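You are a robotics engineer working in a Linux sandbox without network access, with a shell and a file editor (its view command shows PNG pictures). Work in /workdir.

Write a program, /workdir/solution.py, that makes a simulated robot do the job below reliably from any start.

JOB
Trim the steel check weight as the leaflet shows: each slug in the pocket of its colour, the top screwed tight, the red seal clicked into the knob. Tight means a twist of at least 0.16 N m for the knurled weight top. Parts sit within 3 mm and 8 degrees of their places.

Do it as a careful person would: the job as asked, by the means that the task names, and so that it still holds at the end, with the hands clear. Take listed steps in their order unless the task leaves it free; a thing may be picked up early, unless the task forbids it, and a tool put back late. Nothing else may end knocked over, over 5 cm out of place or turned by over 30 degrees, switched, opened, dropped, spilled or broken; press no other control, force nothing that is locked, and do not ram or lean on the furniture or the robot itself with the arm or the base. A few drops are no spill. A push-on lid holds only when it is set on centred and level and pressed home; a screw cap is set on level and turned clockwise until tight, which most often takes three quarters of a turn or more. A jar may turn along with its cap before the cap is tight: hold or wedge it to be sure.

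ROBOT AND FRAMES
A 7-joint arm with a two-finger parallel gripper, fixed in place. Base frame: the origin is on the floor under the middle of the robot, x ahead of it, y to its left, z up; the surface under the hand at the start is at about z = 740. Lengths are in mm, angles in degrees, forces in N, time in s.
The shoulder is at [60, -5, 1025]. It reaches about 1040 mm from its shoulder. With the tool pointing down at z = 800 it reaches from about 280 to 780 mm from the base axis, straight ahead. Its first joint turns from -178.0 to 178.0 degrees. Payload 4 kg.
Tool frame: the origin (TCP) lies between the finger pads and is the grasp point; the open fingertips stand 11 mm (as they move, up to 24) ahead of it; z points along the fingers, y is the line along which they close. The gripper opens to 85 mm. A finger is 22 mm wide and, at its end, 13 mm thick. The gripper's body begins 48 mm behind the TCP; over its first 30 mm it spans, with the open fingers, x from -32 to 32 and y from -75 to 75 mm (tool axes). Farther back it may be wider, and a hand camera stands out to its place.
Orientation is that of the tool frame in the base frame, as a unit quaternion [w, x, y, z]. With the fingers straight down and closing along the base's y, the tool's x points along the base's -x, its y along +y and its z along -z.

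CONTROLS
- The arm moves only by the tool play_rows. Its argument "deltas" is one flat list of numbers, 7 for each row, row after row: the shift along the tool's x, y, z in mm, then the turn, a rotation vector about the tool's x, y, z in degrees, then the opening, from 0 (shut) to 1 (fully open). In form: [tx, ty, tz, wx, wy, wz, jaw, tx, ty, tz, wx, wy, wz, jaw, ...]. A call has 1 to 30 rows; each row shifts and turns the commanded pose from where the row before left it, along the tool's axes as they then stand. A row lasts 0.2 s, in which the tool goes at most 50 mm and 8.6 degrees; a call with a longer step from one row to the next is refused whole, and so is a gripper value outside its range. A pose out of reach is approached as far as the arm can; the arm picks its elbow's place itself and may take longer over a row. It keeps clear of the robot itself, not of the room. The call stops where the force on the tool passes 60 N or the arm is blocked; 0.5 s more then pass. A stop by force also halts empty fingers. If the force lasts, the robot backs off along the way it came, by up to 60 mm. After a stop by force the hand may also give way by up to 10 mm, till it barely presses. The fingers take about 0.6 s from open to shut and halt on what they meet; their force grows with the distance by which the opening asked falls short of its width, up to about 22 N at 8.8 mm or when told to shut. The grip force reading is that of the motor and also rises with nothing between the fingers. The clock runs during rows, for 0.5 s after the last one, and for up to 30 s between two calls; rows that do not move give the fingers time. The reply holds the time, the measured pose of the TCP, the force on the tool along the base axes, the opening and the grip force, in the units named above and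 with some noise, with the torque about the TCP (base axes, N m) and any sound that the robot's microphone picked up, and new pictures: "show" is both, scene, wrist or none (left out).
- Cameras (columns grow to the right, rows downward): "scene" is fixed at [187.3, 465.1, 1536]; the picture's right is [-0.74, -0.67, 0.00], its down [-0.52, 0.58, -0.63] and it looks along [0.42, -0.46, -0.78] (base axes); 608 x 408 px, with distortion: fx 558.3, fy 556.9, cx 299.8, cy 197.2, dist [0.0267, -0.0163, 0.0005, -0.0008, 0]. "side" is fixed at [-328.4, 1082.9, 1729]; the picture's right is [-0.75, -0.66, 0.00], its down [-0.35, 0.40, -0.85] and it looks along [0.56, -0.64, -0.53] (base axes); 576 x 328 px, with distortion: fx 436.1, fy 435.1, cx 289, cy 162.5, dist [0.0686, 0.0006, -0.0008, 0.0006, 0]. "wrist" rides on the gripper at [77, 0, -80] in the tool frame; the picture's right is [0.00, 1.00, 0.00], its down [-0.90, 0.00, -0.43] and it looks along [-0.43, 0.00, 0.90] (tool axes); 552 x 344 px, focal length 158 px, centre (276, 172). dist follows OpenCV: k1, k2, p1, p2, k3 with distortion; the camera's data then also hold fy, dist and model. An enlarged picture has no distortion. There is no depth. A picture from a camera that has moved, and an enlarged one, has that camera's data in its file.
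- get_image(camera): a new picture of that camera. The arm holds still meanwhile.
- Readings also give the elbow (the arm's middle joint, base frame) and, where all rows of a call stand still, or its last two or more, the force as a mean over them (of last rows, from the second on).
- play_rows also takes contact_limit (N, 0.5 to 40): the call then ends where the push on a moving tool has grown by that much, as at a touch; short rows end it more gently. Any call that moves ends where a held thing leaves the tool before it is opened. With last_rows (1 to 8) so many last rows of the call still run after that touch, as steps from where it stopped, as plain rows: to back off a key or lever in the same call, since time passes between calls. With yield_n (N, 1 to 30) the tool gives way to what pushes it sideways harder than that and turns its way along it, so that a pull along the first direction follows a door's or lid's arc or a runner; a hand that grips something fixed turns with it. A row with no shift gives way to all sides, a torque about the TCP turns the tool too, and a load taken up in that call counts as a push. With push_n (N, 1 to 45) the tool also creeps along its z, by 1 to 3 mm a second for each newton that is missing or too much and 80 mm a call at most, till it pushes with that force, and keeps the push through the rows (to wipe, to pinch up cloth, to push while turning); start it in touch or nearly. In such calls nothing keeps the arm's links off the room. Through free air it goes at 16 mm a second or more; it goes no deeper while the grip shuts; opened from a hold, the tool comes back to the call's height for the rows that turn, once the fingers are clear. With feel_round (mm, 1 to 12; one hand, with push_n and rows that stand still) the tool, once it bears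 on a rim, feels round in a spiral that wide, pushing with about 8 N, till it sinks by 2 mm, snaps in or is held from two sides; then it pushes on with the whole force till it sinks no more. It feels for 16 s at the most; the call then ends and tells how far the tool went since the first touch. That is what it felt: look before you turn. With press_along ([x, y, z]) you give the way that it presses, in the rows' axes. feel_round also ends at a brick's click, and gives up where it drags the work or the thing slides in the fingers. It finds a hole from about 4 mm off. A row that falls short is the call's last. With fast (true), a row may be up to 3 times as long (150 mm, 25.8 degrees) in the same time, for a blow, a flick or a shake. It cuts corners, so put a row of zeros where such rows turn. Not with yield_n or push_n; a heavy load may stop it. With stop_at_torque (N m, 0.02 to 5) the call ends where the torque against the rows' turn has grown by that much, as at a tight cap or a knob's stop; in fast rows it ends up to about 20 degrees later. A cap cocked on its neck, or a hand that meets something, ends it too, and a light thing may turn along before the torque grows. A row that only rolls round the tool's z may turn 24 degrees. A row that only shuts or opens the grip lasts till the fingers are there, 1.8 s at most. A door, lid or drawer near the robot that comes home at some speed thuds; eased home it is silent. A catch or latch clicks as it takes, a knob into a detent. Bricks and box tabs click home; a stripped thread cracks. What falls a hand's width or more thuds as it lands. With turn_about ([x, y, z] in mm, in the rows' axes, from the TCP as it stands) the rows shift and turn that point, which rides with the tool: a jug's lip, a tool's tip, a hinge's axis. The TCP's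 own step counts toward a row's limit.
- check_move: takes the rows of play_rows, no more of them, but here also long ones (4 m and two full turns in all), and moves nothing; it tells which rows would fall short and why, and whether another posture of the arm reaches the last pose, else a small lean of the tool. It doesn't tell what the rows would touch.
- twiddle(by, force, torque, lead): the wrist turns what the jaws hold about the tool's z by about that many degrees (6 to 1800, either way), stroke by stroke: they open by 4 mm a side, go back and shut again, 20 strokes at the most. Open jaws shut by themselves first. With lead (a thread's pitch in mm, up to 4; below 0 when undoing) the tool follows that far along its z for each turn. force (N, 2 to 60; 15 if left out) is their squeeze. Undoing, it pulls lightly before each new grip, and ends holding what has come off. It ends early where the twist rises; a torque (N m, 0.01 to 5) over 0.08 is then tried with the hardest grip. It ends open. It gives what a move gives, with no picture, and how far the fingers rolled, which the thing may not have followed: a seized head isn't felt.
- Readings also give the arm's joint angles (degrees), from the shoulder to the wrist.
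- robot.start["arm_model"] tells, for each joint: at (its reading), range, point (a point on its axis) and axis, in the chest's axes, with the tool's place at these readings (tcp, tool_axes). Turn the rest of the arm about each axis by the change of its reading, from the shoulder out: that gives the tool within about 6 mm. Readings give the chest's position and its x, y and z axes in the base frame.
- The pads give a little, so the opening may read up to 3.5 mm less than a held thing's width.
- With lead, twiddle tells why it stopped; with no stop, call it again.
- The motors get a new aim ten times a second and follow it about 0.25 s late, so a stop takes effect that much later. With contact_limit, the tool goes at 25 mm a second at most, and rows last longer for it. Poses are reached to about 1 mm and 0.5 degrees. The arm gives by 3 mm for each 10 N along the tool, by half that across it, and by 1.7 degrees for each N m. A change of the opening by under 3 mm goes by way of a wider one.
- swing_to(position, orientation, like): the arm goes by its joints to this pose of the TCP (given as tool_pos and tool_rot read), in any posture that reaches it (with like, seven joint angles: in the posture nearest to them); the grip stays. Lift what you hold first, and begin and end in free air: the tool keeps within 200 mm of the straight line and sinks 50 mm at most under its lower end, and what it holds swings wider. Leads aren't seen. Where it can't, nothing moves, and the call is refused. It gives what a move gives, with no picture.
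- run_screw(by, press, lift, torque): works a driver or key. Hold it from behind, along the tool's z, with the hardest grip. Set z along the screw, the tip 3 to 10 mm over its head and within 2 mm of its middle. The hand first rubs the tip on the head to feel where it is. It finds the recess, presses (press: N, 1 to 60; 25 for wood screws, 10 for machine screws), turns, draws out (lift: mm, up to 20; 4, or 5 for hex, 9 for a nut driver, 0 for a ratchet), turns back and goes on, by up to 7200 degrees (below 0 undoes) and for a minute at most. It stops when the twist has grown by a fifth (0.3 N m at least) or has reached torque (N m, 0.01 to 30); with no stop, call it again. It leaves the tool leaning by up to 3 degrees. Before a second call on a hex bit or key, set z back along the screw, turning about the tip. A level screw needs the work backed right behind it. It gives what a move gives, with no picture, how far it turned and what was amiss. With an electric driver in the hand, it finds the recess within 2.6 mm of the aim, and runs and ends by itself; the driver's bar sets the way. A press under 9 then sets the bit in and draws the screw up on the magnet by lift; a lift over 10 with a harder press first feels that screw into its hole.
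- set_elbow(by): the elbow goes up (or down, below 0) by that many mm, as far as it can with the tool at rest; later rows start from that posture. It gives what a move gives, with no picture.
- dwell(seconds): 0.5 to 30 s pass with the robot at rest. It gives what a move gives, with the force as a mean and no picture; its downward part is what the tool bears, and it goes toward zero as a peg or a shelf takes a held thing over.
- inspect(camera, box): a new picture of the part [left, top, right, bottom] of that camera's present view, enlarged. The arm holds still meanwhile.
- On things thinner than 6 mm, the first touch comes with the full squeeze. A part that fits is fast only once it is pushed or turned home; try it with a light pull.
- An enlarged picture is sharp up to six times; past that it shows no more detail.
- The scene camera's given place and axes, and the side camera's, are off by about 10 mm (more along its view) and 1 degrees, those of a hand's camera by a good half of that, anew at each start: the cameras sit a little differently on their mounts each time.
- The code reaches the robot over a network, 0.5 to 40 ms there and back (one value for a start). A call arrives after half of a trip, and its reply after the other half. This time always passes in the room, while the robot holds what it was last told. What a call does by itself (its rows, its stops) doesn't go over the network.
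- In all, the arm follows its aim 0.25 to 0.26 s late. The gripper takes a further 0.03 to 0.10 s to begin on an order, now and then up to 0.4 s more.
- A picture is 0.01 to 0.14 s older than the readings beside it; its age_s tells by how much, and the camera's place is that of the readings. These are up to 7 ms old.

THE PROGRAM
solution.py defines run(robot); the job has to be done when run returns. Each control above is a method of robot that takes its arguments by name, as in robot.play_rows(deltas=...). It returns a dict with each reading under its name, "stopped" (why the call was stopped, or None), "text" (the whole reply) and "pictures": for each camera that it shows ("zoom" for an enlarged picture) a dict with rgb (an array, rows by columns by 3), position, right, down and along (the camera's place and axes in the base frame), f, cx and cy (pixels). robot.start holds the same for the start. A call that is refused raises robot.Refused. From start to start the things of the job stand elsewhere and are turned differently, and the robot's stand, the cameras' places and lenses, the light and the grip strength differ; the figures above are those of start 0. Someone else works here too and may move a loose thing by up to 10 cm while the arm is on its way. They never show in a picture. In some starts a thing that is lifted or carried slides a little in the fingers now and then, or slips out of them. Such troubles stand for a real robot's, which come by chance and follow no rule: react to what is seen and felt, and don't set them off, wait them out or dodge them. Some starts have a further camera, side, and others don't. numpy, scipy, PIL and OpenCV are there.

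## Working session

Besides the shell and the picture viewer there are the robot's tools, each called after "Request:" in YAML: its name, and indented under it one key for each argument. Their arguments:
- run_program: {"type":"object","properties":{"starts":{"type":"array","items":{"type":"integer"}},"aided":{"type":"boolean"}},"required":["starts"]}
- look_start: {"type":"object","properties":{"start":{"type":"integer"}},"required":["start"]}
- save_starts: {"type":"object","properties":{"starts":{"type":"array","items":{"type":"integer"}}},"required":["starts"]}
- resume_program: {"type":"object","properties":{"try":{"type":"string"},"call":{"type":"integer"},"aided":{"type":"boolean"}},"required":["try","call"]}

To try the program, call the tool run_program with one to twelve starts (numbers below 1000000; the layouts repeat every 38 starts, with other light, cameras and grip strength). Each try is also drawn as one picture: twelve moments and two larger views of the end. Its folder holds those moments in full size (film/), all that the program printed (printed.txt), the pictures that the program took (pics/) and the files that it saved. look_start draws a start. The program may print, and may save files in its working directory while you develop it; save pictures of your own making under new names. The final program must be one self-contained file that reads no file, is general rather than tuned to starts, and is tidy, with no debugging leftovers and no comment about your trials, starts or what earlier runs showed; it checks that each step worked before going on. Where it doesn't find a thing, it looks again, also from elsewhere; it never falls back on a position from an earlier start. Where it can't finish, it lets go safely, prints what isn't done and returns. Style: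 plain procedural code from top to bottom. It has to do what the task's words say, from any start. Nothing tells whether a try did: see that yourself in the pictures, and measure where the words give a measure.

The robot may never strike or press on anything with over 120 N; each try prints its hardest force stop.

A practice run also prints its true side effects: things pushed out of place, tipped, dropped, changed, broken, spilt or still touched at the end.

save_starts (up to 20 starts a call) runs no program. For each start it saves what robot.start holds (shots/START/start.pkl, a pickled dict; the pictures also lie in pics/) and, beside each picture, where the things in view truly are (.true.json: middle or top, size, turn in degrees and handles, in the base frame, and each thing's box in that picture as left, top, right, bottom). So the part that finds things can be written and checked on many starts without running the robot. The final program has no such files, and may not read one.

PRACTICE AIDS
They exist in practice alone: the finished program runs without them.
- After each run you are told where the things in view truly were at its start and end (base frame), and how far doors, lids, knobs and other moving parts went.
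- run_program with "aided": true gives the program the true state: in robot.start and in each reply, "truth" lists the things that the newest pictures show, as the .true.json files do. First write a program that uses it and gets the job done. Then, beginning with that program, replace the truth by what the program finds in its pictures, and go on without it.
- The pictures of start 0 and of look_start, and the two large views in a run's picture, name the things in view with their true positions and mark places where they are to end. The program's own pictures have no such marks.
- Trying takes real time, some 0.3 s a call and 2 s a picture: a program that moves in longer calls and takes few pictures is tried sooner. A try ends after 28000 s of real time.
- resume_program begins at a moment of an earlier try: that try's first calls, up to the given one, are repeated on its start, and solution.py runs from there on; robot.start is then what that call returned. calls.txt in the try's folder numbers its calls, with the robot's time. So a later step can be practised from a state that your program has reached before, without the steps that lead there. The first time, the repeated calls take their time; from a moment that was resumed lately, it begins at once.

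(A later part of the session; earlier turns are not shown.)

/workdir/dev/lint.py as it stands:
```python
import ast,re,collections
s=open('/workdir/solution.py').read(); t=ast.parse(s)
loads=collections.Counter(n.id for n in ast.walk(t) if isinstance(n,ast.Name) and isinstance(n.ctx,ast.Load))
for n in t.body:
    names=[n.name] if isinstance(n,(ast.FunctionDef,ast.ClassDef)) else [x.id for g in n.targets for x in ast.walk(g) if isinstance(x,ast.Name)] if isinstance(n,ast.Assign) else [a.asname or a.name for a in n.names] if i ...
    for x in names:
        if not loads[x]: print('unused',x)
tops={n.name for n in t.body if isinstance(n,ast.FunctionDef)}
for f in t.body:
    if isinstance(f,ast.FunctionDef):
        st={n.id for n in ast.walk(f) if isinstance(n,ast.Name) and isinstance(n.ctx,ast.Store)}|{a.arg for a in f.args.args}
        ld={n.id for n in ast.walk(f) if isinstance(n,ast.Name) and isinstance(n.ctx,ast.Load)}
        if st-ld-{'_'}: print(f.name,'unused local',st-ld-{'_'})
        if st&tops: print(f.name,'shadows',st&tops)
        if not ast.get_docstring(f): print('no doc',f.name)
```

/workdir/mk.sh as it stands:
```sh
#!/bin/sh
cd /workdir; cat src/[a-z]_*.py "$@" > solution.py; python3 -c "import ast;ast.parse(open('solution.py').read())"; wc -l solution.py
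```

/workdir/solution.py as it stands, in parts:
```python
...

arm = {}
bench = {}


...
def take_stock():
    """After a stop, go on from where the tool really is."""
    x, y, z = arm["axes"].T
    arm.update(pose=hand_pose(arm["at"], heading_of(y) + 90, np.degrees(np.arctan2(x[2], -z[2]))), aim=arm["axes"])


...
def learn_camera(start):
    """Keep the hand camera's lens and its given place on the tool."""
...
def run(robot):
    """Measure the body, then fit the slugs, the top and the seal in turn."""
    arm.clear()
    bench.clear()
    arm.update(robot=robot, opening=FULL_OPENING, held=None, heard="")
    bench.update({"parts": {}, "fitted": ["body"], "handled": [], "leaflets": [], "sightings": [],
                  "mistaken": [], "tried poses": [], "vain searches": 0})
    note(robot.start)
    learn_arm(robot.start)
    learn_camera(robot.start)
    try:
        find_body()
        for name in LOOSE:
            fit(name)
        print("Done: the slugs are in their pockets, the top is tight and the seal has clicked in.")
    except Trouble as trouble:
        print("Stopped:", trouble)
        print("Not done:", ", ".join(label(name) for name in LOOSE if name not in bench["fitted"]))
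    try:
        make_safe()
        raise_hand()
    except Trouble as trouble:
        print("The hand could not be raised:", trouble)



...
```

Request:
run_program:
  starts: [100,101,102,103,104,105,106,107,108,109,110,111]
  aided: true

```text
start 100: the program ran to its end; ended at 405 s after 311 calls; force stops 0; side effects: none; picture: runs/040_start100/film.png
truly, at the start (base frame, mm): red tipped slug middle [535.0, 225.0, 754.0], turned -9.0 degrees; blue tipped slug middle [397.0, 372.0, 754.0], turned 17.0 degrees; green tipped slug middle [438.0, 97.0, 754.0], turned 60.0 degrees; yellow tipped slug middle [488.0, 244.0, 754.0], turned -129.0 degrees; knurled weight top middle [497.0, 13.0, 768.0], turned -154.0 degrees; red seal middle [510.0, -61.0, 748.0], turned 105.0 degrees; check weight body middle [535.0, 140.0, 788.0], turned -90.0 degrees; slug holder middle [545.0, 290.0, 747.0], turned -90.0 degrees
truly, at the end (base frame, mm): red tipped slug middle [548.0, 153.0, 834.0], turned -82.0 degrees; blue tipped slug middle [548.0, 128.0, 834.0], turned -10.0 degrees; green tipped slug middle [522.0, 128.0, 834.0], turned 60.0 degrees; yellow tipped slug middle [522.0, 153.0, 834.0], turned 155.0 degrees; knurled weight top middle [535.0, 140.0, 852.0], turned -132.0 degrees; red seal middle [535.0, 140.0, 882.0], turned 136.0 degrees; check weight body middle [535.0, 140.0, 788.0], turned -90.0 degrees; check weight leaflet middle [777.0, 81.0, 873.0], turned -89.0 degrees; slug holder middle [545.0, 290.0, 747.0], turned -90.0 degrees
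The top was screwed on by 3.0 turns, to 0.39 N m.
Done: the slugs are in their pockets, the top is tight and the seal has clicked in.

start 101: the program ran to its end; ended at 515 s after 400 calls; force stops 0; side effects: none; picture: runs/040_start101/film.png
truly, at the start (base frame, mm): red tipped slug middle [339.0, 579.0, 754.0], turned 83.0 degrees; blue tipped slug middle [258.0, 433.0, 747.0], turned -95.0 degrees; green tipped slug middle [282.0, 396.0, 754.0], turned 9.0 degrees; yellow tipped slug middle [496.0, 478.0, 754.0], turned 27.0 degrees; knurled weight top middle [513.0, 397.0, 768.0], turned -27.0 degrees; red seal middle [118.0, 595.0, 748.0], turned 168.0 degrees; pan carrier middle [-5.0, 425.0, 748.0], turned 5.0 degrees; round pan middle [5.0, 590.0, 753.0], turned 90.0 degrees; display module middle [-152.0, 620.0, 751.0], turned 0.0 degrees; balance base middle [-230.0, 465.0, 768.0], turned 0.0 degrees; slug holder middle [212.0, 484.0, 747.0], turned -9.0 degrees; pan pad middle [-235.0, 621.0, 749.0], turned 0.0 degrees; pan pad middle [-285.0, 615.0, 749.0], turned 0.0 degrees; check weight body middle [360.0, 485.0, 788.0], turned 0.0 degrees; balance leaflet middle [-230.0, 804.0, 873.0], turned 0.0 degrees
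truly, at the end (base frame, mm): red tipped slug middle [347.0, 498.0, 834.0], turned 52.0 degrees; blue tipped slug middle [372.0, 498.0, 834.0], turned 157.0 degrees; green tipped slug middle [372.0, 472.0, 834.0], turned 5.0 degrees; yellow tipped slug middle [347.0, 472.0, 834.0], turned 41.0 degrees; knurled weight top middle [360.0, 485.0, 852.0], turned -12.0 degrees; red seal middle [360.0, 485.0, 882.0], turned 136.0 degrees; check weight body middle [360.0, 485.0, 788.0], turned 0.0 degrees; slug holder middle [212.0, 484.0, 747.0], turned -9.0 degrees; check weight leaflet middle [391.0, 757.0, 873.0], turned -4.0 degrees
Trying the blue slug again: the blue slug has left the fingers
Trying the top again: the top has left the fingers
The top was screwed on by 3.0 turns, to 0.38 N m.
Done: the slugs are in their pockets, the top is tight and the seal has clicked in.

start 102: the program ran to its end; ended at 425 s after 350 calls; force stops 0; side effects: none; picture: runs/040_start102/film.png
truly, at the start (base frame, mm): red tipped slug middle [582.0, 233.0, 754.0], turned 155.0 degrees; blue tipped slug middle [654.0, 133.0, 754.0], turned -162.0 degrees; green tipped slug middle [601.0, 19.0, 754.0], turned 112.0 degrees; yellow tipped slug middle [471.0, 153.0, 754.0], turned 107.0 degrees; knurled weight top middle [592.0, -127.0, 768.0], turned 163.0 degrees; red seal middle [690.0, 21.0, 748.0], turned 91.0 degrees; red plug middle [215.0, -370.0, 747.0], turned 90.0 degrees
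truly, at the end (base frame, mm): red tipped slug middle [597.0, 152.0, 834.0], turned 96.0 degrees; blue tipped slug middle [597.0, 128.0, 834.0], turned 150.0 degrees; green tipped slug middle [572.0, 128.0, 834.0], turned 155.0 degrees; yellow tipped slug middle [572.0, 153.0, 834.0], turned 109.0 degrees; knurled weight top middle [585.0, 140.0, 852.0], turned -168.0 degrees; red seal middle [585.0, 140.0, 882.0], turned 106.0 degrees; check weight body middle [585.0, 140.0, 788.0], turned -90.0 degrees; slug holder middle [595.0, 290.0, 747.0], turned -90.0 degrees; check weight leaflet middle [851.0, 92.0, 873.0], turned -93.0 degrees
The top was screwed on by 3.0 turns, to 0.37 N m.
Done: the slugs are in their pockets, the top is tight and the seal has clicked in.

start 103: the program ran to its end; ended at 427 s after 338 calls; force stops 0; side effects: none; picture: runs/040_start103/film.png
truly, at the start (base frame, mm): red tipped slug middle [661.0, 164.0, 754.0], turned 36.0 degrees; blue tipped slug middle [510.0, 220.0, 754.0], turned -85.0 degrees; green tipped slug middle [524.0, 350.0, 754.0], turned 73.0 degrees; yellow tipped slug middle [612.0, 184.0, 754.0], turned 30.0 degrees; knurled weight top middle [555.0, -102.0, 768.0], turned -1.0 degrees; red seal middle [528.0, 30.0, 748.0], turned 67.0 degrees; check weight body middle [535.0, 140.0, 788.0], turned -90.0 degrees; slug holder middle [545.0, 290.0, 747.0], turned -90.0 degrees
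truly, at the end (base frame, mm): red tipped slug middle [547.0, 153.0, 834.0], turned 8.0 degrees; blue tipped slug middle [547.0, 127.0, 834.0], turned -12.0 degrees; green tipped slug middle [522.0, 127.0, 834.0], turned 27.0 degrees; knurled weight top middle [535.0, 140.0, 852.0], turned 30.0 degrees; red seal middle [535.0, 140.0, 882.0], turned 144.0 degrees; check weight body middle [535.0, 140.0, 788.0], turned -90.0 degrees; slug holder middle [545.0, 290.0, 747.0], turned -90.0 degrees; check weight leaflet middle [800.0, 124.0, 873.0], turned -88.0 degrees
The top was screwed on by 3.0 turns, to 0.53 N m.
Done: the slugs are in their pockets, the top is tight and the seal has clicked in.

start 104: the program ran to its end; ended at 509 s after 373 calls; force stops 0; side effects: none; picture: runs/040_start104/film.png
truly, at the start (base frame, mm): red tipped slug middle [557.0, 131.0, 754.0], turned 105.0 degrees; blue tipped slug middle [605.0, 426.0, 754.0], turned 84.0 degrees; green tipped slug middle [509.0, 268.0, 754.0], turned 63.0 degrees; yellow tipped slug middle [749.0, 196.0, 754.0], turned -156.0 degrees; knurled weight top middle [520.0, 51.0, 768.0], turned -26.0 degrees; red seal middle [620.0, 270.0, 748.0], turned 170.0 degrees; red plug middle [265.0, -320.0, 747.0], turned 90.0 degrees; check weight body middle [635.0, 190.0, 788.0], turned -90.0 degrees
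truly, at the end (base frame, mm): red tipped slug middle [647.0, 203.0, 834.0], turned 108.0 degrees; blue tipped slug middle [648.0, 177.0, 834.0], turned 63.0 degrees; green tipped slug middle [622.0, 178.0, 834.0], turned 50.0 degrees; yellow tipped slug middle [623.0, 202.0, 834.0], turned 6.0 degrees; knurled weight top middle [635.0, 190.0, 852.0], turned -8.0 degrees; red seal middle [635.0, 190.0, 883.0], turned -173.0 degrees; check weight body middle [635.0, 190.0, 788.0], turned -90.0 degrees; slug holder middle [645.0, 340.0, 747.0], turned -90.0 degrees; check weight leaflet middle [914.0, 158.0, 873.0], turned -88.0 degrees
Trying the yellow slug again: the yellow slug has left the fingers
The top was screwed on by 3.0 turns, to 0.36 N m.
Done: the slugs are in their pockets, the top is tight and the seal has clicked in.

start 105: the program ran to its end; ended at 411 s after 318 calls; force stops 0; side effects: none; picture: runs/040_start105/film.png
truly, at the start (base frame, mm): red tipped slug middle [143.0, -581.0, 754.0], turned 114.0 degrees; blue tipped slug middle [-86.0, -687.0, 754.0], turned -138.0 degrees; green tipped slug middle [237.0, -554.0, 754.0], turned 39.0 degrees; yellow tipped slug middle [117.0, -826.0, 754.0], turned 162.0 degrees; knurled weight top middle [0.0, -653.0, 768.0], turned 174.0 degrees; red seal middle [223.0, -707.0, 748.0], turned -123.0 degrees; check weight body middle [140.0, -685.0, 788.0], turned 180.0 degrees; slug holder middle [290.0, -695.0, 747.0], turned 180.0 degrees
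truly, at the end (base frame, mm): red tipped slug middle [153.0, -698.0, 834.0], turned 106.0 degrees; blue tipped slug middle [127.0, -697.0, 834.0], turned -117.0 degrees; green tipped slug middle [128.0, -673.0, 834.0], turned -37.0 degrees; yellow tipped slug middle [153.0, -673.0, 834.0], turned 108.0 degrees; knurled weight top middle [140.0, -685.0, 852.0], turned 179.0 degrees; red seal middle [140.0, -685.0, 882.0], turned -55.0 degrees; check weight body middle [140.0, -685.0, 788.0], turned 179.0 degrees; slug holder middle [290.0, -695.0, 747.0], turned 180.0 degrees; check weight leaflet middle [123.0, -970.0, 873.0], turned 178.0 degrees
The top was screwed on by 3.0 turns, to 0.53 N m.
Done: the slugs are in their pockets, the top is tight and the seal has clicked in.

start 106: the program ran to its end; ended at 397 s after 307 calls; force stops 0; side effects: none; picture: runs/040_start106/film.png
truly, at the start (base frame, mm): red tipped slug middle [624.0, 110.0, 754.0], turned 117.0 degrees; blue tipped slug middle [640.0, 228.0, 754.0], turned 66.0 degrees; green tipped slug middle [609.0, 160.0, 754.0], turned -16.0 degrees; yellow tipped slug middle [826.0, 139.0, 754.0], turned -113.0 degrees; knurled weight top middle [762.0, 5.0, 768.0], turned -145.0 degrees; red seal middle [686.0, 278.0, 748.0], turned -139.0 degrees; check weight body middle [735.0, 190.0, 788.0], turned -90.0 degrees; slug holder middle [745.0, 340.0, 747.0], turned -90.0 degrees
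truly, at the end (base frame, mm): red tipped slug middle [748.0, 202.0, 834.0], turned 117.0 degrees; blue tipped slug middle [747.0, 177.0, 834.0], turned 80.0 degrees; green tipped slug middle [722.0, 177.0, 834.0], turned -16.0 degrees; yellow tipped slug middle [722.0, 202.0, 834.0], turned -56.0 degrees; knurled weight top middle [735.0, 190.0, 852.0], turned -130.0 degrees; red seal middle [735.0, 190.0, 883.0], turned -106.0 degrees; check weight body middle [735.0, 190.0, 788.0], turned -90.0 degrees; slug holder middle [745.0, 340.0, 747.0], turned -90.0 degrees; check weight leaflet middle [1004.0, 151.0, 873.0], turned -92.0 degrees
The top was screwed on by 3.0 turns, to 0.37 N m.
Done: the slugs are in their pockets, the top is tight and the seal has clicked in.

start 107: the program ran to its end; ended at 400 s after 316 calls; force stops 0; side effects: none; picture: runs/040_start107/film.png
truly, at the start (base frame, mm): red tipped slug middle [185.0, 558.0, 754.0], turned -88.0 degrees; blue tipped slug middle [270.0, 473.0, 754.0], turned -117.0 degrees; green tipped slug middle [313.0, 436.0, 754.0], turned 78.0 degrees; yellow tipped slug middle [242.0, 822.0, 754.0], turned 167.0 degrees; knurled weight top middle [435.0, 507.0, 768.0], turned 175.0 degrees; red seal middle [430.0, 640.0, 748.0], turned -80.0 degrees; check weight body middle [315.0, 583.0, 788.0], turned -45.0 degrees; power bank middle [690.0, 477.0, 748.0], turned -33.0 degrees
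truly, at the end (base frame, mm): red tipped slug middle [315.0, 601.0, 834.0], turned -95.0 degrees; blue tipped slug middle [332.0, 583.0, 834.0], turned -98.0 degrees; green tipped slug middle [315.0, 565.0, 834.0], turned 84.0 degrees; yellow tipped slug middle [297.0, 584.0, 834.0], turned -172.0 degrees; knurled weight top middle [315.0, 583.0, 852.0], turned -179.0 degrees; red seal middle [315.0, 584.0, 883.0], turned -73.0 degrees; check weight body middle [315.0, 583.0, 788.0], turned -45.0 degrees; slug holder middle [216.0, 696.0, 747.0], turned -45.0 degrees; check weight leaflet middle [516.0, 777.0, 873.0], turned -44.0 degrees
The top was screwed on by 3.0 turns, to 0.34 N m.
Done: the slugs are in their pockets, the top is tight and the seal has clicked in.

start 108: the program ran to its end; ended at 398 s after 310 calls; force stops 0; side effects: none; picture: runs/040_start108/film.png
truly, at the start (base frame, mm): red tipped slug middle [699.0, 278.0, 754.0], turned 9.0 degrees; blue tipped slug middle [737.0, 68.0, 754.0], turned -180.0 degrees; green tipped slug middle [581.0, 150.0, 754.0], turned 72.0 degrees; yellow tipped slug middle [583.0, 94.0, 754.0], turned -66.0 degrees; knurled weight top middle [592.0, 17.0, 768.0], turned -18.0 degrees; red seal middle [531.0, 139.0, 748.0], turned 38.0 degrees; red plug middle [315.0, -320.0, 747.0], turned 90.0 degrees
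truly, at the end (base frame, mm): red tipped slug middle [697.0, 202.0, 834.0], turned -48.0 degrees; green tipped slug middle [672.0, 177.0, 834.0], turned 73.0 degrees; yellow tipped slug middle [672.0, 203.0, 834.0], turned -89.0 degrees; knurled weight top middle [685.0, 190.0, 852.0], turned -1.0 degrees; red seal middle [685.0, 190.0, 883.0], turned 41.0 degrees; check weight body middle [685.0, 190.0, 788.0], turned -90.0 degrees; check weight leaflet middle [929.0, 159.0, 873.0], turned -90.0 degrees; slug holder middle [695.0, 340.0, 747.0], turned -90.0 degrees
The top was screwed on by 3.0 turns, to 0.55 N m.
Done: the slugs are in their pockets, the top is tight and the seal has clicked in.

start 109: the program ran to its end; ended at 437 s after 315 calls; force stops 0; side effects: none; picture: runs/040_start109/film.png
truly, at the start (base frame, mm): red tipped slug middle [336.0, 389.0, 754.0], turned -126.0 degrees; blue tipped slug middle [283.0, 425.0, 754.0], turned 29.0 degrees; green tipped slug middle [341.0, 574.0, 754.0], turned 70.0 degrees; yellow tipped slug middle [410.0, 401.0, 754.0], turned -79.0 degrees; knurled weight top middle [531.0, 428.0, 768.0], turned -83.0 degrees; red seal middle [279.0, 558.0, 748.0], turned 25.0 degrees; check weight body middle [360.0, 485.0, 788.0], turned 0.0 degrees; slug holder middle [210.0, 495.0, 747.0], turned 0.0 degrees
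truly, at the end (base frame, mm): red tipped slug middle [347.0, 498.0, 834.0], turned -126.0 degrees; blue tipped slug middle [372.0, 498.0, 834.0], turned 32.0 degrees; green tipped slug middle [373.0, 473.0, 834.0], turned 36.0 degrees; yellow tipped slug middle [347.0, 472.0, 834.0], turned -76.0 degrees; knurled weight top middle [360.0, 485.0, 852.0], turned -69.0 degrees; red seal middle [360.0, 485.0, 882.0], turned -21.0 degrees; check weight body middle [360.0, 485.0, 788.0], turned 0.0 degrees; slug holder middle [210.0, 495.0, 747.0], turned 0.0 degrees; check weight leaflet middle [342.0, 775.0, 873.0], turned 0.0 degrees
Trying the yellow slug again: the yellow slug has left the fingers
The top was screwed on by 3.0 turns, to 0.33 N m.
Done: the slugs are in their pockets, the top is tight and the seal has clicked in.

start 110: the program ran to its end; ended at 413 s after 322 calls; force stops 0; side effects: none; picture: runs/040_start110/film.png
truly, at the start (base frame, mm): red tipped slug middle [530.0, 104.0, 754.0], turned 130.0 degrees; blue tipped slug middle [560.0, 186.0, 754.0], turned 5.0 degrees; green tipped slug middle [761.0, 190.0, 754.0], turned -96.0 degrees; yellow tipped slug middle [544.0, -68.0, 754.0], turned -153.0 degrees; knurled weight top middle [752.0, 74.0, 768.0], turned -90.0 degrees; red seal middle [629.0, -36.0, 748.0], turned -47.0 degrees; check weight body middle [635.0, 90.0, 788.0], turned -90.0 degrees; slug holder middle [645.0, 240.0, 747.0], turned -90.0 degrees
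truly, at the end (base frame, mm): red tipped slug middle [648.0, 103.0, 834.0], turned 124.0 degrees; blue tipped slug middle [647.0, 77.0, 834.0], turned -60.0 degrees; green tipped slug middle [622.0, 78.0, 834.0], turned -164.0 degrees; yellow tipped slug middle [622.0, 103.0, 834.0], turned -128.0 degrees; knurled weight top middle [635.0, 90.0, 852.0], turned -82.0 degrees; red seal middle [635.0, 90.0, 882.0], turned -69.0 degrees; check weight body middle [635.0, 90.0, 788.0], turned -90.0 degrees; slug holder middle [645.0, 240.0, 747.0], turned -90.0 degrees; check weight leaflet middle [920.0, 78.0, 873.0], turned -90.0 degrees
The top was screwed on by 3.0 turns, to 0.36 N m.
Done: the slugs are in their pockets, the top is tight and the seal has clicked in.

start 111: the program ran to its end; ended at 399 s after 323 calls; force stops 0; side effects: none; picture: runs/040_start111/film.png
truly, at the start (base frame, mm): red tipped slug middle [323.0, 363.0, 754.0], turned 120.0 degrees; blue tipped slug middle [382.0, 208.0, 754.0], turned -139.0 degrees; green tipped slug middle [598.0, 278.0, 754.0], turned 155.0 degrees; yellow tipped slug middle [410.0, 233.0, 754.0], turned -45.0 degrees; knurled weight top middle [614.0, 148.0, 768.0], turned 131.0 degrees; red seal middle [515.0, 348.0, 748.0], turned 157.0 degrees; pan carrier middle [226.0, 445.0, 748.0], turned -40.0 degrees; round pan middle [350.0, 555.0, 753.0], turned 45.0 degrees; slug holder middle [428.0, 343.0, 747.0], turned -45.0 degrees; balance base middle [96.0, 633.0, 768.0], turned -45.0 degrees; display module middle [260.0, 687.0, 751.0], turned -45.0 degrees
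truly, at the end (base frame, mm): red tipped slug middle [527.0, 247.0, 834.0], turned 88.0 degrees; blue tipped slug middle [545.0, 229.0, 834.0], turned -146.0 degrees; green tipped slug middle [527.0, 212.0, 834.0], turned 169.0 degrees; yellow tipped slug middle [509.0, 230.0, 834.0], turned -58.0 degrees; knurled weight top middle [527.0, 230.0, 852.0], turned 142.0 degrees; red seal middle [527.0, 230.0, 882.0], turned 140.0 degrees; check weight body middle [527.0, 230.0, 788.0], turned -45.0 degrees; slug holder middle [428.0, 343.0, 747.0], turned -45.0 degrees; check weight leaflet middle [738.0, 427.0, 873.0], turned -45.0 degrees
The top was screwed on by 3.0 turns, to 0.48 N m.
Done: the slugs are in their pockets, the top is tight and the seal has clicked in.
```

```bash
cd /workdir && python3 - <<'E'
from dev.ed import *
sub('a','''arm = {}
bench = {}
''','''arm = {}  # the robot, its latest readings, the commanded pose and what the hand holds
bench = {}  # what is known of the table and the things on it
''')
sub('g','''    learn_camera(robot.start)
''','''    learn_camera(robot.start)
    take_stock()
''')
sub('b','"""After a stop, go on from where the tool really is."""','"""Go on from where the tool really is."""')
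E
./mk.sh; python3 dev/lint.py | grep -v "no doc"; awk 'length>120' solution.py; grep -n "truth\|open(\|pickle\|import \|#" solution.py | cut -c1-150; cp solution.py solution_final_v1.bak; md5sum solution.py
```

```text
1570 solution.py
unused run
7:from functools import lru_cache
8:from itertools import product, takewhile
10:import cv2
11:import numpy as np
12:from scipy.optimize import least_squares, minimize
13:from scipy.spatial.transform import Rotation
18:# Every part is a stack of cylinders along its axis: (from, to, radius).
25:LOOSE = [*SLUG_RADIUS, "top", "seal"]  # in the leaflet's order
31:KNOB_HEIGHT = 140.0  # above the table, with the top screwed home
33:RING_OFFSET = 1.75  # from a slug's radius to that of the coloured ring round its pocket
34:KNOB_HOLE_EDGES = (4.95, 0.0), (4.25, 0.7)  # radius and depth of the two edges of its chamfer
36:TOP_HOME_DEPTH = 12.0  # SEAT_DEPTH is where it rests on the thread
37:SAFE_TWIST = 0.21  # N m: the 0.16 that counts as tight, and a margin for the sensor's noise
38:FIRM_TWIST = 0.31  # N m: no need to turn any harder
41:WORK_RADIUS = 430.0  # round the body
43:EASY_REACH = 540.0  # from the base axis, where the hand can take almost any heading and lean
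45:JAW_PLAY = 9.0  # how much wider than a part the fingers open
46:STANDOFF = 45.0  # how far short of a grip the hand stands to look
47:FLOOR_GAP = 1.7  # between the fingertips and what a part rests on
49:arm = {}  # the robot, its latest readings, the commanded pose and what the hand holds
50:bench = {}  # what is known of the table and the things on it
83:# ---------------------------------------------------------------- moving the arm
143:    if shoulder < 0.03:  # with the upper arm past the vertical, the first joint may wind up
208:    # Part of the miss at the end of one move is still there at the end of the next.
261:# ---------------------------------------------------------------- pictures
349:# ---------------------------------------------------------------- the body and the camera's mount
426:        # The camera may sit nearer or farther than given: take the rings at the distance that suits their size.
485:# ---------------------------------------------------------------- finding the loose parts
597:    brass = np.minimum(tint["yellow"] - 0.13 - 0.16 * mirror, unlike_wood) / 0.06  # mirror images are paler
605:    # What the fitted parts, the leaflets and the fingers cover is no evidence, unless a part is expected there.
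617:    layers["brass"] = np.where(tint["light"] > 235, closed, layers["brass"])  # glints count as brass
626:    layers["tipped top"] = np.maximum(layers["steel"], -0.3)  # some of it mirrors the table however it lies
637:    if name in SLUG_RADIUS and end != eye_along:  # both ends of a slug are painted
656:        score -= 0.4 * (np.percentile(light[:2], 20) > 0.7 * np.median(light[2:]))  # the knob has a dark hole
772:# ---------------------------------------------------------------- keeping clear of things
975:# ---------------------------------------------------------------- looking for the parts
1005:    shift = 70 * min(bench["vain searches"], 1) * level(137 * bench["vain searches"])  # new views each time
1059:# ---------------------------------------------------------------- picking up and setting down
1107:        regrips = (not -42 < righting < 62) + (not -132 < righting < 152)  # by way of lying, of being moved
1109:                  + 0.3 * abs(skew) + (name == "top") * max(-10 - lean, 0))  # steel shows badly from low down
1169:        if looks and abs(ready - arm["pose"]).max() > 25:  # so as not to go to and fro between two grips
1252:        if abs(lean - np.clip(lean, -40, 60)) < (20 if tilt % 180 else 5):  # it settles by the rest
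1261:            fall = max(bench["table"] - lowest(pose, boxes[:1])[0], 0)  # where the fingers touch first
1281:# ---------------------------------------------------------------- fitting the parts
1359:        if name == "top":  # it is heavy, and it rolls far if it falls from high up
4aa0b8db0595f71fa4ef0ea436f973f9  solution.py
```

Request:
run_program:
  starts: [1000,1001,1002,1003,1004,1005,1006,1007,1008,1009,1010,1011]

```text
start 1000: the program ran to its end; ended at 406 s after 314 calls; force stops 0; side effects: none; picture: runs/041_start1000/film.png
truly, at the start (base frame, mm): red tipped slug middle [500.0, 274.0, 754.0], turned -159.0 degrees; blue tipped slug middle [478.0, 207.0, 754.0], turned 78.0 degrees; green tipped slug middle [676.0, 283.0, 754.0], turned 127.0 degrees; yellow tipped slug middle [706.0, 249.0, 754.0], turned 123.0 degrees; knurled weight top middle [673.0, -41.0, 768.0], turned 179.0 degrees; red seal middle [598.0, 37.0, 748.0], turned -150.0 degrees; power bank middle [775.0, -150.0, 748.0], turned -78.0 degrees; red plug middle [215.0, -320.0, 747.0], turned 90.0 degrees
truly, at the end (base frame, mm): red tipped slug middle [597.0, 202.0, 834.0], turned -138.0 degrees; blue tipped slug middle [598.0, 178.0, 834.0], turned 63.0 degrees; green tipped slug middle [572.0, 177.0, 834.0], turned 116.0 degrees; yellow tipped slug middle [572.0, 203.0, 834.0], turned 103.0 degrees; knurled weight top middle [585.0, 190.0, 852.0], turned -161.0 degrees; red seal middle [585.0, 190.0, 882.0], turned -131.0 degrees; check weight body middle [585.0, 190.0, 788.0], turned -90.0 degrees; slug holder middle [595.0, 340.0, 747.0], turned -90.0 degrees; check weight leaflet middle [855.0, 188.0, 873.0], turned -85.0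 degrees
The top was screwed on by 3.0 turns, to 0.31 N m.
Done: the slugs are in their pockets, the top is tight and the seal has clicked in.

start 1001: the program ran to its end; ended at 364 s after 284 calls; force stops 0; side effects: none; picture: runs/041_start1001/film.png
truly, at the start (base frame, mm): red tipped slug middle [493.0, 201.0, 754.0], turned 175.0 degrees; blue tipped slug middle [542.0, 209.0, 754.0], turned -20.0 degrees; green tipped slug middle [746.0, 230.0, 754.0], turned -122.0 degrees; yellow tipped slug middle [504.0, 154.0, 754.0], turned 53.0 degrees; knurled weight top middle [623.0, -50.0, 768.0], turned -163.0 degrees; red seal middle [500.0, 407.0, 748.0], turned 152.0 degrees
truly, at the end (base frame, mm): red tipped slug middle [648.0, 152.0, 834.0], turned 173.0 degrees; blue tipped slug middle [647.0, 127.0, 834.0], turned -24.0 degrees; green tipped slug middle [622.0, 128.0, 834.0], turned -124.0 degrees; yellow tipped slug middle [623.0, 152.0, 834.0], turned 54.0 degrees; knurled weight top middle [635.0, 140.0, 852.0], turned -149.0 degrees; red seal middle [635.0, 140.0, 883.0], turned 121.0 degrees; check weight body middle [635.0, 140.0, 788.0], turned -90.0 degrees; slug holder middle [645.0, 290.0, 747.0], turned -90.0 degrees; check weight leaflet middle [918.0, 146.0, 873.0], turned -90.0 degrees
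The top was screwed on by 3.0 turns, to 0.37 N m.
Done: the slugs are in their pockets, the top is tight and the seal has clicked in.

start 1002: the program ran to its end; ended at 407 s after 322 calls; force stops 0; side effects: none; picture: runs/041_start1002/film.png
truly, at the start (base frame, mm): red tipped slug middle [718.0, -7.0, 754.0], turned -178.0 degrees; blue tipped slug middle [568.0, 332.0, 754.0], turned -58.0 degrees; green tipped slug middle [645.0, -70.0, 754.0], turned -52.0 degrees; yellow tipped slug middle [668.0, 336.0, 754.0], turned 14.0 degrees; knurled weight top middle [526.0, 131.0, 768.0], turned -154.0 degrees; red seal middle [669.0, -20.0, 748.0], turned -153.0 degrees; check weight body middle [635.0, 90.0, 788.0], turned -90.0 degrees; slug holder middle [645.0, 240.0, 747.0], turned -90.0 degrees
truly, at the end (base frame, mm): red tipped slug middle [648.0, 102.0, 834.0], turned -168.0 degrees; blue tipped slug middle [648.0, 77.0, 834.0], turned -79.0 degrees; green tipped slug middle [623.0, 77.0, 834.0], turned -44.0 degrees; yellow tipped slug middle [623.0, 103.0, 834.0], turned -3.0 degrees; knurled weight top middle [635.0, 90.0, 852.0], turned -161.0 degrees; red seal middle [635.0, 90.0, 883.0], turned -114.0 degrees; check weight body middle [635.0, 90.0, 788.0], turned -90.0 degrees; check weight leaflet middle [894.0, 59.0, 873.0], turned -93.0 degrees; slug holder middle [645.0, 240.0, 747.0], turned -90.0 degrees
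The top was screwed on by 3.0 turns, to 0.38 N m.
Done: the slugs are in their pockets, the top is tight and the seal has clicked in.

start 1003: the program ran to its end; ended at 474 s after 355 calls; force stops 0; side effects: none; picture: runs/041_start1003/film.png
truly, at the start (base frame, mm): red tipped slug middle [254.0, -646.0, 754.0], turned -81.0 degrees; blue tipped slug middle [204.0, -360.0, 754.0], turned 95.0 degrees; green tipped slug middle [64.0, -697.0, 754.0], turned 141.0 degrees; yellow tipped slug middle [61.0, -604.0, 754.0], turned 87.0 degrees; knurled weight top middle [88.0, -501.0, 768.0], turned 17.0 degrees; red seal middle [246.0, -572.0, 748.0], turned 115.0 degrees; pan carrier middle [375.0, -297.0, 748.0], turned -130.0 degrees; slug holder middle [272.0, -499.0, 747.0], turned -135.0 degrees; check weight body middle [159.0, -598.0, 788.0], turned -135.0 degrees
truly, at the end (base frame, mm): red tipped slug middle [177.0, -598.0, 834.0], turned -100.0 degrees; blue tipped slug middle [159.0, -616.0, 834.0], turned 89.0 degrees; green tipped slug middle [142.0, -598.0, 834.0], turned -145.0 degrees; yellow tipped slug middle [159.0, -580.0, 834.0], turned 159.0 degrees; knurled weight top middle [159.0, -598.0, 852.0], turned 24.0 degrees; red seal middle [159.0, -598.0, 882.0], turned 35.0 degrees; check weight body middle [159.0, -598.0, 788.0], turned -135.0 degrees; slug holder middle [272.0, -499.0, 747.0], turned -135.0 degrees; check weight leaflet middle [351.0, -795.0, 873.0], turned -133.0 degrees
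Trying the green slug again: the green slug has left the fingers
The top was screwed on by 3.0 turns, to 0.40 N m.
Done: the slugs are in their pockets, the top is tight and the seal has clicked in.

start 1004: the program ran to its end; ended at 425 s after 335 calls; force stops 0; side effects: none; picture: runs/041_start1004/film.png
truly, at the start (base frame, mm): red tipped slug middle [170.0, 571.0, 754.0], turned 174.0 degrees; blue tipped slug middle [286.0, 513.0, 754.0], turned -102.0 degrees; green tipped slug middle [255.0, 645.0, 754.0], turned -46.0 degrees; yellow tipped slug middle [323.0, 737.0, 754.0], turned 147.0 degrees; knurled weight top middle [432.0, 543.0, 768.0], turned -151.0 degrees; red seal middle [225.0, 531.0, 748.0], turned -91.0 degrees; check weight body middle [315.0, 583.0, 788.0], turned -45.0 degrees; slug holder middle [216.0, 697.0, 747.0], turned -45.0 degrees
truly, at the end (base frame, mm): red tipped slug middle [315.0, 601.0, 834.0], turned 166.0 degrees; blue tipped slug middle [333.0, 583.0, 834.0], turned -77.0 degrees; green tipped slug middle [315.0, 565.0, 834.0], turned -117.0 degrees; yellow tipped slug middle [297.0, 583.0, 834.0], turned 52.0 degrees; knurled weight top middle [315.0, 583.0, 852.0], turned -145.0 degrees; red seal middle [315.0, 583.0, 882.0], turned -100.0 degrees; check weight body middle [315.0, 583.0, 788.0], turned -45.0 degrees; slug holder middle [216.0, 697.0, 747.0], turned -45.0 degrees; check weight leaflet middle [511.0, 783.0, 873.0], turned -46.0 degrees
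The top was screwed on by 3.0 turns, to 0.50 N m.
Done: the slugs are in their pockets, the top is tight and the seal has clicked in.

start 1005: the program ran to its end; ended at 394 s after 305 calls; force stops 0; side effects: none; picture: runs/041_start1005/film.png
truly, at the start (base frame, mm): red tipped slug middle [364.0, 334.0, 754.0], turned -71.0 degrees; blue tipped slug middle [395.0, 177.0, 754.0], turned -138.0 degrees; green tipped slug middle [375.0, 556.0, 754.0], turned -21.0 degrees; yellow tipped slug middle [309.0, 478.0, 754.0], turned -66.0 degrees; knurled weight top middle [597.0, 238.0, 768.0], turned 49.0 degrees; red seal middle [504.0, 436.0, 748.0], turned -134.0 degrees; check weight body middle [456.0, 300.0, 788.0], turned -45.0 degrees
truly, at the end (base frame, mm): red tipped slug middle [457.0, 318.0, 834.0], turned -29.0 degrees; blue tipped slug middle [474.0, 300.0, 834.0], turned -134.0 degrees; green tipped slug middle [456.0, 283.0, 834.0], turned -46.0 degrees; yellow tipped slug middle [438.0, 300.0, 834.0], turned -87.0 degrees; knurled weight top middle [456.0, 300.0, 852.0], turned 56.0 degrees; red seal middle [456.0, 300.0, 882.0], turned -113.0 degrees; check weight body middle [456.0, 300.0, 788.0], turned -45.0 degrees; slug holder middle [357.0, 414.0, 747.0], turned -45.0 degrees; check weight leaflet middle [665.0, 461.0, 873.0], turned -44.0 degrees
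The top was screwed on by 3.0 turns, to 0.40 N m.
Done: the slugs are in their pockets, the top is tight and the seal has clicked in.

start 1006: the program ran to its end; ended at 396 s after 306 calls; force stops 0; side effects: none; picture: runs/041_start1006/film.png
truly, at the start (base frame, mm): red tipped slug middle [755.0, 146.0, 754.0], turned -123.0 degrees; blue tipped slug middle [741.0, 247.0, 754.0], turned -2.0 degrees; green tipped slug middle [600.0, 278.0, 754.0], turned -149.0 degrees; yellow tipped slug middle [658.0, 93.0, 754.0], turned -110.0 degrees; knurled weight top middle [573.0, -2.0, 768.0], turned -79.0 degrees; red seal middle [775.0, 286.0, 748.0], turned -157.0 degrees; red plug middle [265.0, -320.0, 747.0], turned 90.0 degrees
truly, at the end (base frame, mm): red tipped slug middle [648.0, 203.0, 834.0], turned -120.0 degrees; blue tipped slug middle [647.0, 177.0, 834.0], turned 21.0 degrees; green tipped slug middle [623.0, 178.0, 834.0], turned 137.0 degrees; yellow tipped slug middle [623.0, 203.0, 834.0], turned -25.0 degrees; knurled weight top middle [635.0, 190.0, 852.0], turned -61.0 degrees; red seal middle [635.0, 190.0, 882.0], turned -154.0 degrees; check weight body middle [635.0, 190.0, 788.0], turned -90.0 degrees; slug holder middle [645.0, 340.0, 747.0], turned -90.0 degrees; check weight leaflet middle [920.0, 200.0, 873.0], turned -91.0 degrees
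The top was screwed on by 3.0 turns, to 0.49 N m.
Done: the slugs are in their pockets, the top is tight and the seal has clicked in.

start 1007: the program ran to its end; ended at 558 s after 403 calls; force stops 0; side effects: none; picture: runs/041_start1007/film.png
truly, at the start (base frame, mm): red tipped slug middle [213.0, 621.0, 754.0], turned 177.0 degrees; blue tipped slug middle [201.0, 399.0, 754.0], turned 94.0 degrees; green tipped slug middle [324.0, 574.0, 754.0], turned -179.0 degrees; yellow tipped slug middle [-48.0, 590.0, 754.0], turned -99.0 degrees; knurled weight top middle [320.0, 494.0, 768.0], turned -174.0 degrees; red seal middle [142.0, 444.0, 748.0], turned 55.0 degrees; check weight body middle [210.0, 535.0, 788.0], turned 0.0 degrees; slug holder middle [60.0, 545.0, 747.0], turned 0.0 degrees; check weight leaflet middle [242.0, 805.0, 873.0], turned 6.0 degrees
truly, at the end (base frame, mm): red tipped slug middle [198.0, 547.0, 834.0], turned 162.0 degrees; blue tipped slug middle [223.0, 547.0, 834.0], turned -31.0 degrees; green tipped slug middle [222.0, 523.0, 834.0], turned 133.0 degrees; yellow tipped slug middle [198.0, 523.0, 834.0], turned -131.0 degrees; knurled weight top middle [210.0, 535.0, 852.0], turned -141.0 degrees; red seal middle [210.0, 535.0, 883.0], turned 39.0 degrees; check weight body middle [210.0, 535.0, 788.0], turned 0.0 degrees; slug holder middle [60.0, 545.0, 747.0], turned 0.0 degrees; check weight leaflet middle [242.0, 805.0, 873.0], turned 6.0 degrees
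Trying the green slug again: the green slug has left the fingers
Trying the blue slug again: the blue slug has left the fingers
The top was screwed on by 3.0 turns, to 0.48 N m.
Done: the slugs are in their pockets, the top is tight and the seal has clicked in.

start 1008: the program ran to its end; ended at 393 s after 304 calls; force stops 0; side effects: none; picture: runs/041_start1008/film.png
truly, at the start (base frame, mm): red tipped slug middle [448.0, 118.0, 754.0], turned 111.0 degrees; blue tipped slug middle [433.0, 80.0, 754.0], turned -10.0 degrees; green tipped slug middle [544.0, 274.0, 754.0], turned 4.0 degrees; yellow tipped slug middle [685.0, 402.0, 754.0], turned -84.0 degrees; knurled weight top middle [636.0, 42.0, 768.0], turned -152.0 degrees; red seal middle [486.0, 441.0, 748.0], turned 67.0 degrees; check weight body middle [535.0, 190.0, 788.0], turned -90.0 degrees; slug holder middle [545.0, 340.0, 747.0], turned -90.0 degrees
truly, at the end (base frame, mm): red tipped slug middle [548.0, 202.0, 834.0], turned 103.0 degrees; blue tipped slug middle [548.0, 177.0, 834.0], turned -8.0 degrees; green tipped slug middle [522.0, 177.0, 834.0], turned 31.0 degrees; yellow tipped slug middle [523.0, 202.0, 834.0], turned -64.0 degrees; knurled weight top middle [535.0, 190.0, 852.0], turned -131.0 degrees; red seal middle [535.0, 190.0, 883.0], turned 44.0 degrees; check weight body middle [535.0, 190.0, 788.0], turned -90.0 degrees; slug holder middle [545.0, 340.0, 747.0], turned -90.0 degrees; check weight leaflet middle [808.0, 167.0, 873.0], turned -91.0 degrees
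The top was screwed on by 3.0 turns, to 0.52 N m.
Done: the slugs are in their pockets, the top is tight and the seal has clicked in.

start 1009: the program ran to its end; ended at 437 s after 332 calls; force stops 0; side effects: none; picture: runs/041_start1009/film.png
truly, at the start (base frame, mm): red tipped slug middle [545.0, 351.0, 754.0], turned -107.0 degrees; blue tipped slug middle [631.0, 291.0, 754.0], turned -7.0 degrees; green tipped slug middle [720.0, 185.0, 754.0], turned -71.0 degrees; yellow tipped slug middle [627.0, 180.0, 754.0], turned 152.0 degrees; knurled weight top middle [638.0, -122.0, 768.0], turned 99.0 degrees; red seal middle [664.0, 39.0, 748.0], turned 11.0 degrees; check weight body middle [585.0, 90.0, 788.0], turned -90.0 degrees; slug holder middle [595.0, 240.0, 747.0], turned -90.0 degrees
truly, at the end (base frame, mm): red tipped slug middle [598.0, 102.0, 834.0], turned 54.0 degrees; blue tipped slug middle [597.0, 77.0, 834.0], turned -41.0 degrees; green tipped slug middle [572.0, 77.0, 834.0], turned -108.0 degrees; yellow tipped slug middle [572.0, 103.0, 834.0], turned 97.0 degrees; knurled weight top middle [585.0, 90.0, 852.0], turned 124.0 degrees; red seal middle [585.0, 90.0, 882.0], turned 21.0 degrees; check weight body middle [585.0, 90.0, 788.0], turned -90.0 degrees; slug holder middle [595.0, 239.0, 747.0], turned -90.0 degrees; check weight leaflet middle [865.0, 79.0, 873.0], turned -90.0 degrees
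Trying the red slug again: the red slug has left the fingers
The top was screwed on by 3.0 turns, to 0.47 N m.
Done: the slugs are in their pockets, the top is tight and the seal has clicked in.

start 1010: the program ran to its end; ended at 417 s after 323 calls; force stops 0; side effects: none; picture: runs/041_start1010/film.png
truly, at the start (base frame, mm): red tipped slug middle [409.0, 560.0, 754.0], turned 114.0 degrees; blue tipped slug middle [169.0, 692.0, 754.0], turned -138.0 degrees; green tipped slug middle [265.0, 577.0, 754.0], turned -117.0 degrees; yellow tipped slug middle [337.0, 700.0, 754.0], turned -103.0 degrees; knurled weight top middle [346.0, 385.0, 768.0], turned 83.0 degrees; red seal middle [196.0, 727.0, 748.0], turned -153.0 degrees; check weight body middle [315.0, 513.0, 788.0], turned -45.0 degrees; slug holder middle [216.0, 626.0, 747.0], turned -45.0 degrees
truly, at the end (base frame, mm): red tipped slug middle [314.0, 530.0, 834.0], turned 118.0 degrees; blue tipped slug middle [332.0, 512.0, 834.0], turned 166.0 degrees; green tipped slug middle [315.0, 495.0, 834.0], turned -160.0 degrees; yellow tipped slug middle [297.0, 513.0, 834.0], turned -47.0 degrees; knurled weight top middle [315.0, 513.0, 852.0], turned 81.0 degrees; red seal middle [315.0, 512.0, 883.0], turned -164.0 degrees; check weight body middle [315.0, 513.0, 788.0], turned -46.0 degrees; slug holder middle [216.0, 626.0, 747.0], turned -45.0 degrees; check weight leaflet middle [504.0, 719.0, 873.0], turned -48.0 degrees
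Trying the blue slug again: the blue slug has left the fingers
The top was screwed on by 3.0 turns, to 0.41 N m.
Done: the slugs are in their pockets, the top is tight and the seal has clicked in.

start 1011: the program ran to its end; ended at 408 s after 320 calls; force stops 0; side effects: none; picture: runs/041_start1011/film.png
truly, at the start (base frame, mm): red tipped slug middle [484.0, 362.0, 754.0], turned -78.0 degrees; blue tipped slug middle [446.0, 354.0, 754.0], turned 106.0 degrees; green tipped slug middle [552.0, 51.0, 754.0], turned 177.0 degrees; yellow tipped slug middle [653.0, 106.0, 754.0], turned -12.0 degrees; knurled weight top middle [482.0, -49.0, 768.0], turned 23.0 degrees; red seal middle [621.0, 370.0, 748.0], turned -32.0 degrees; check weight body middle [535.0, 140.0, 788.0], turned -90.0 degrees; check weight leaflet middle [806.0, 106.0, 873.0], turned -86.0 degrees
truly, at the end (base frame, mm): red tipped slug middle [548.0, 152.0, 834.0], turned -106.0 degrees; blue tipped slug middle [548.0, 127.0, 834.0], turned 78.0 degrees; green tipped slug middle [523.0, 128.0, 834.0], turned -93.0 degrees; yellow tipped slug middle [522.0, 152.0, 834.0], turned -9.0 degrees; knurled weight top middle [535.0, 140.0, 852.0], turned 38.0 degrees; red seal middle [535.0, 140.0, 882.0], turned -45.0 degrees; check weight body middle [535.0, 140.0, 788.0], turned -90.0 degrees; slug holder middle [545.0, 290.0, 747.0], turned -90.0 degrees; check weight leaflet middle [806.0, 106.0, 873.0], turned -86.0 degrees
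The top was screwed on by 3.0 turns, to 0.37 N m.
Done: the slugs are in their pockets, the top is tight and the seal has clicked in.
```

```bash
cd /workdir && md5sum solution.py solution_final_v1.bak && ls runs | tail -15 && ls runs/041_start1007
```

```text
4aa0b8db0595f71fa4ef0ea436f973f9  solution.py
4aa0b8db0595f71fa4ef0ea436f973f9  solution_final_v1.bak
040_start109
040_start110
040_start111
041_start1000
041_start1001
041_start1002
041_start1003
041_start1004
041_start1005
041_start1006
041_start1007
041_start1008
041_start1009
041_start1010
041_start1011
calls.txt
film
film.png
pics
printed.txt
solution.py
```

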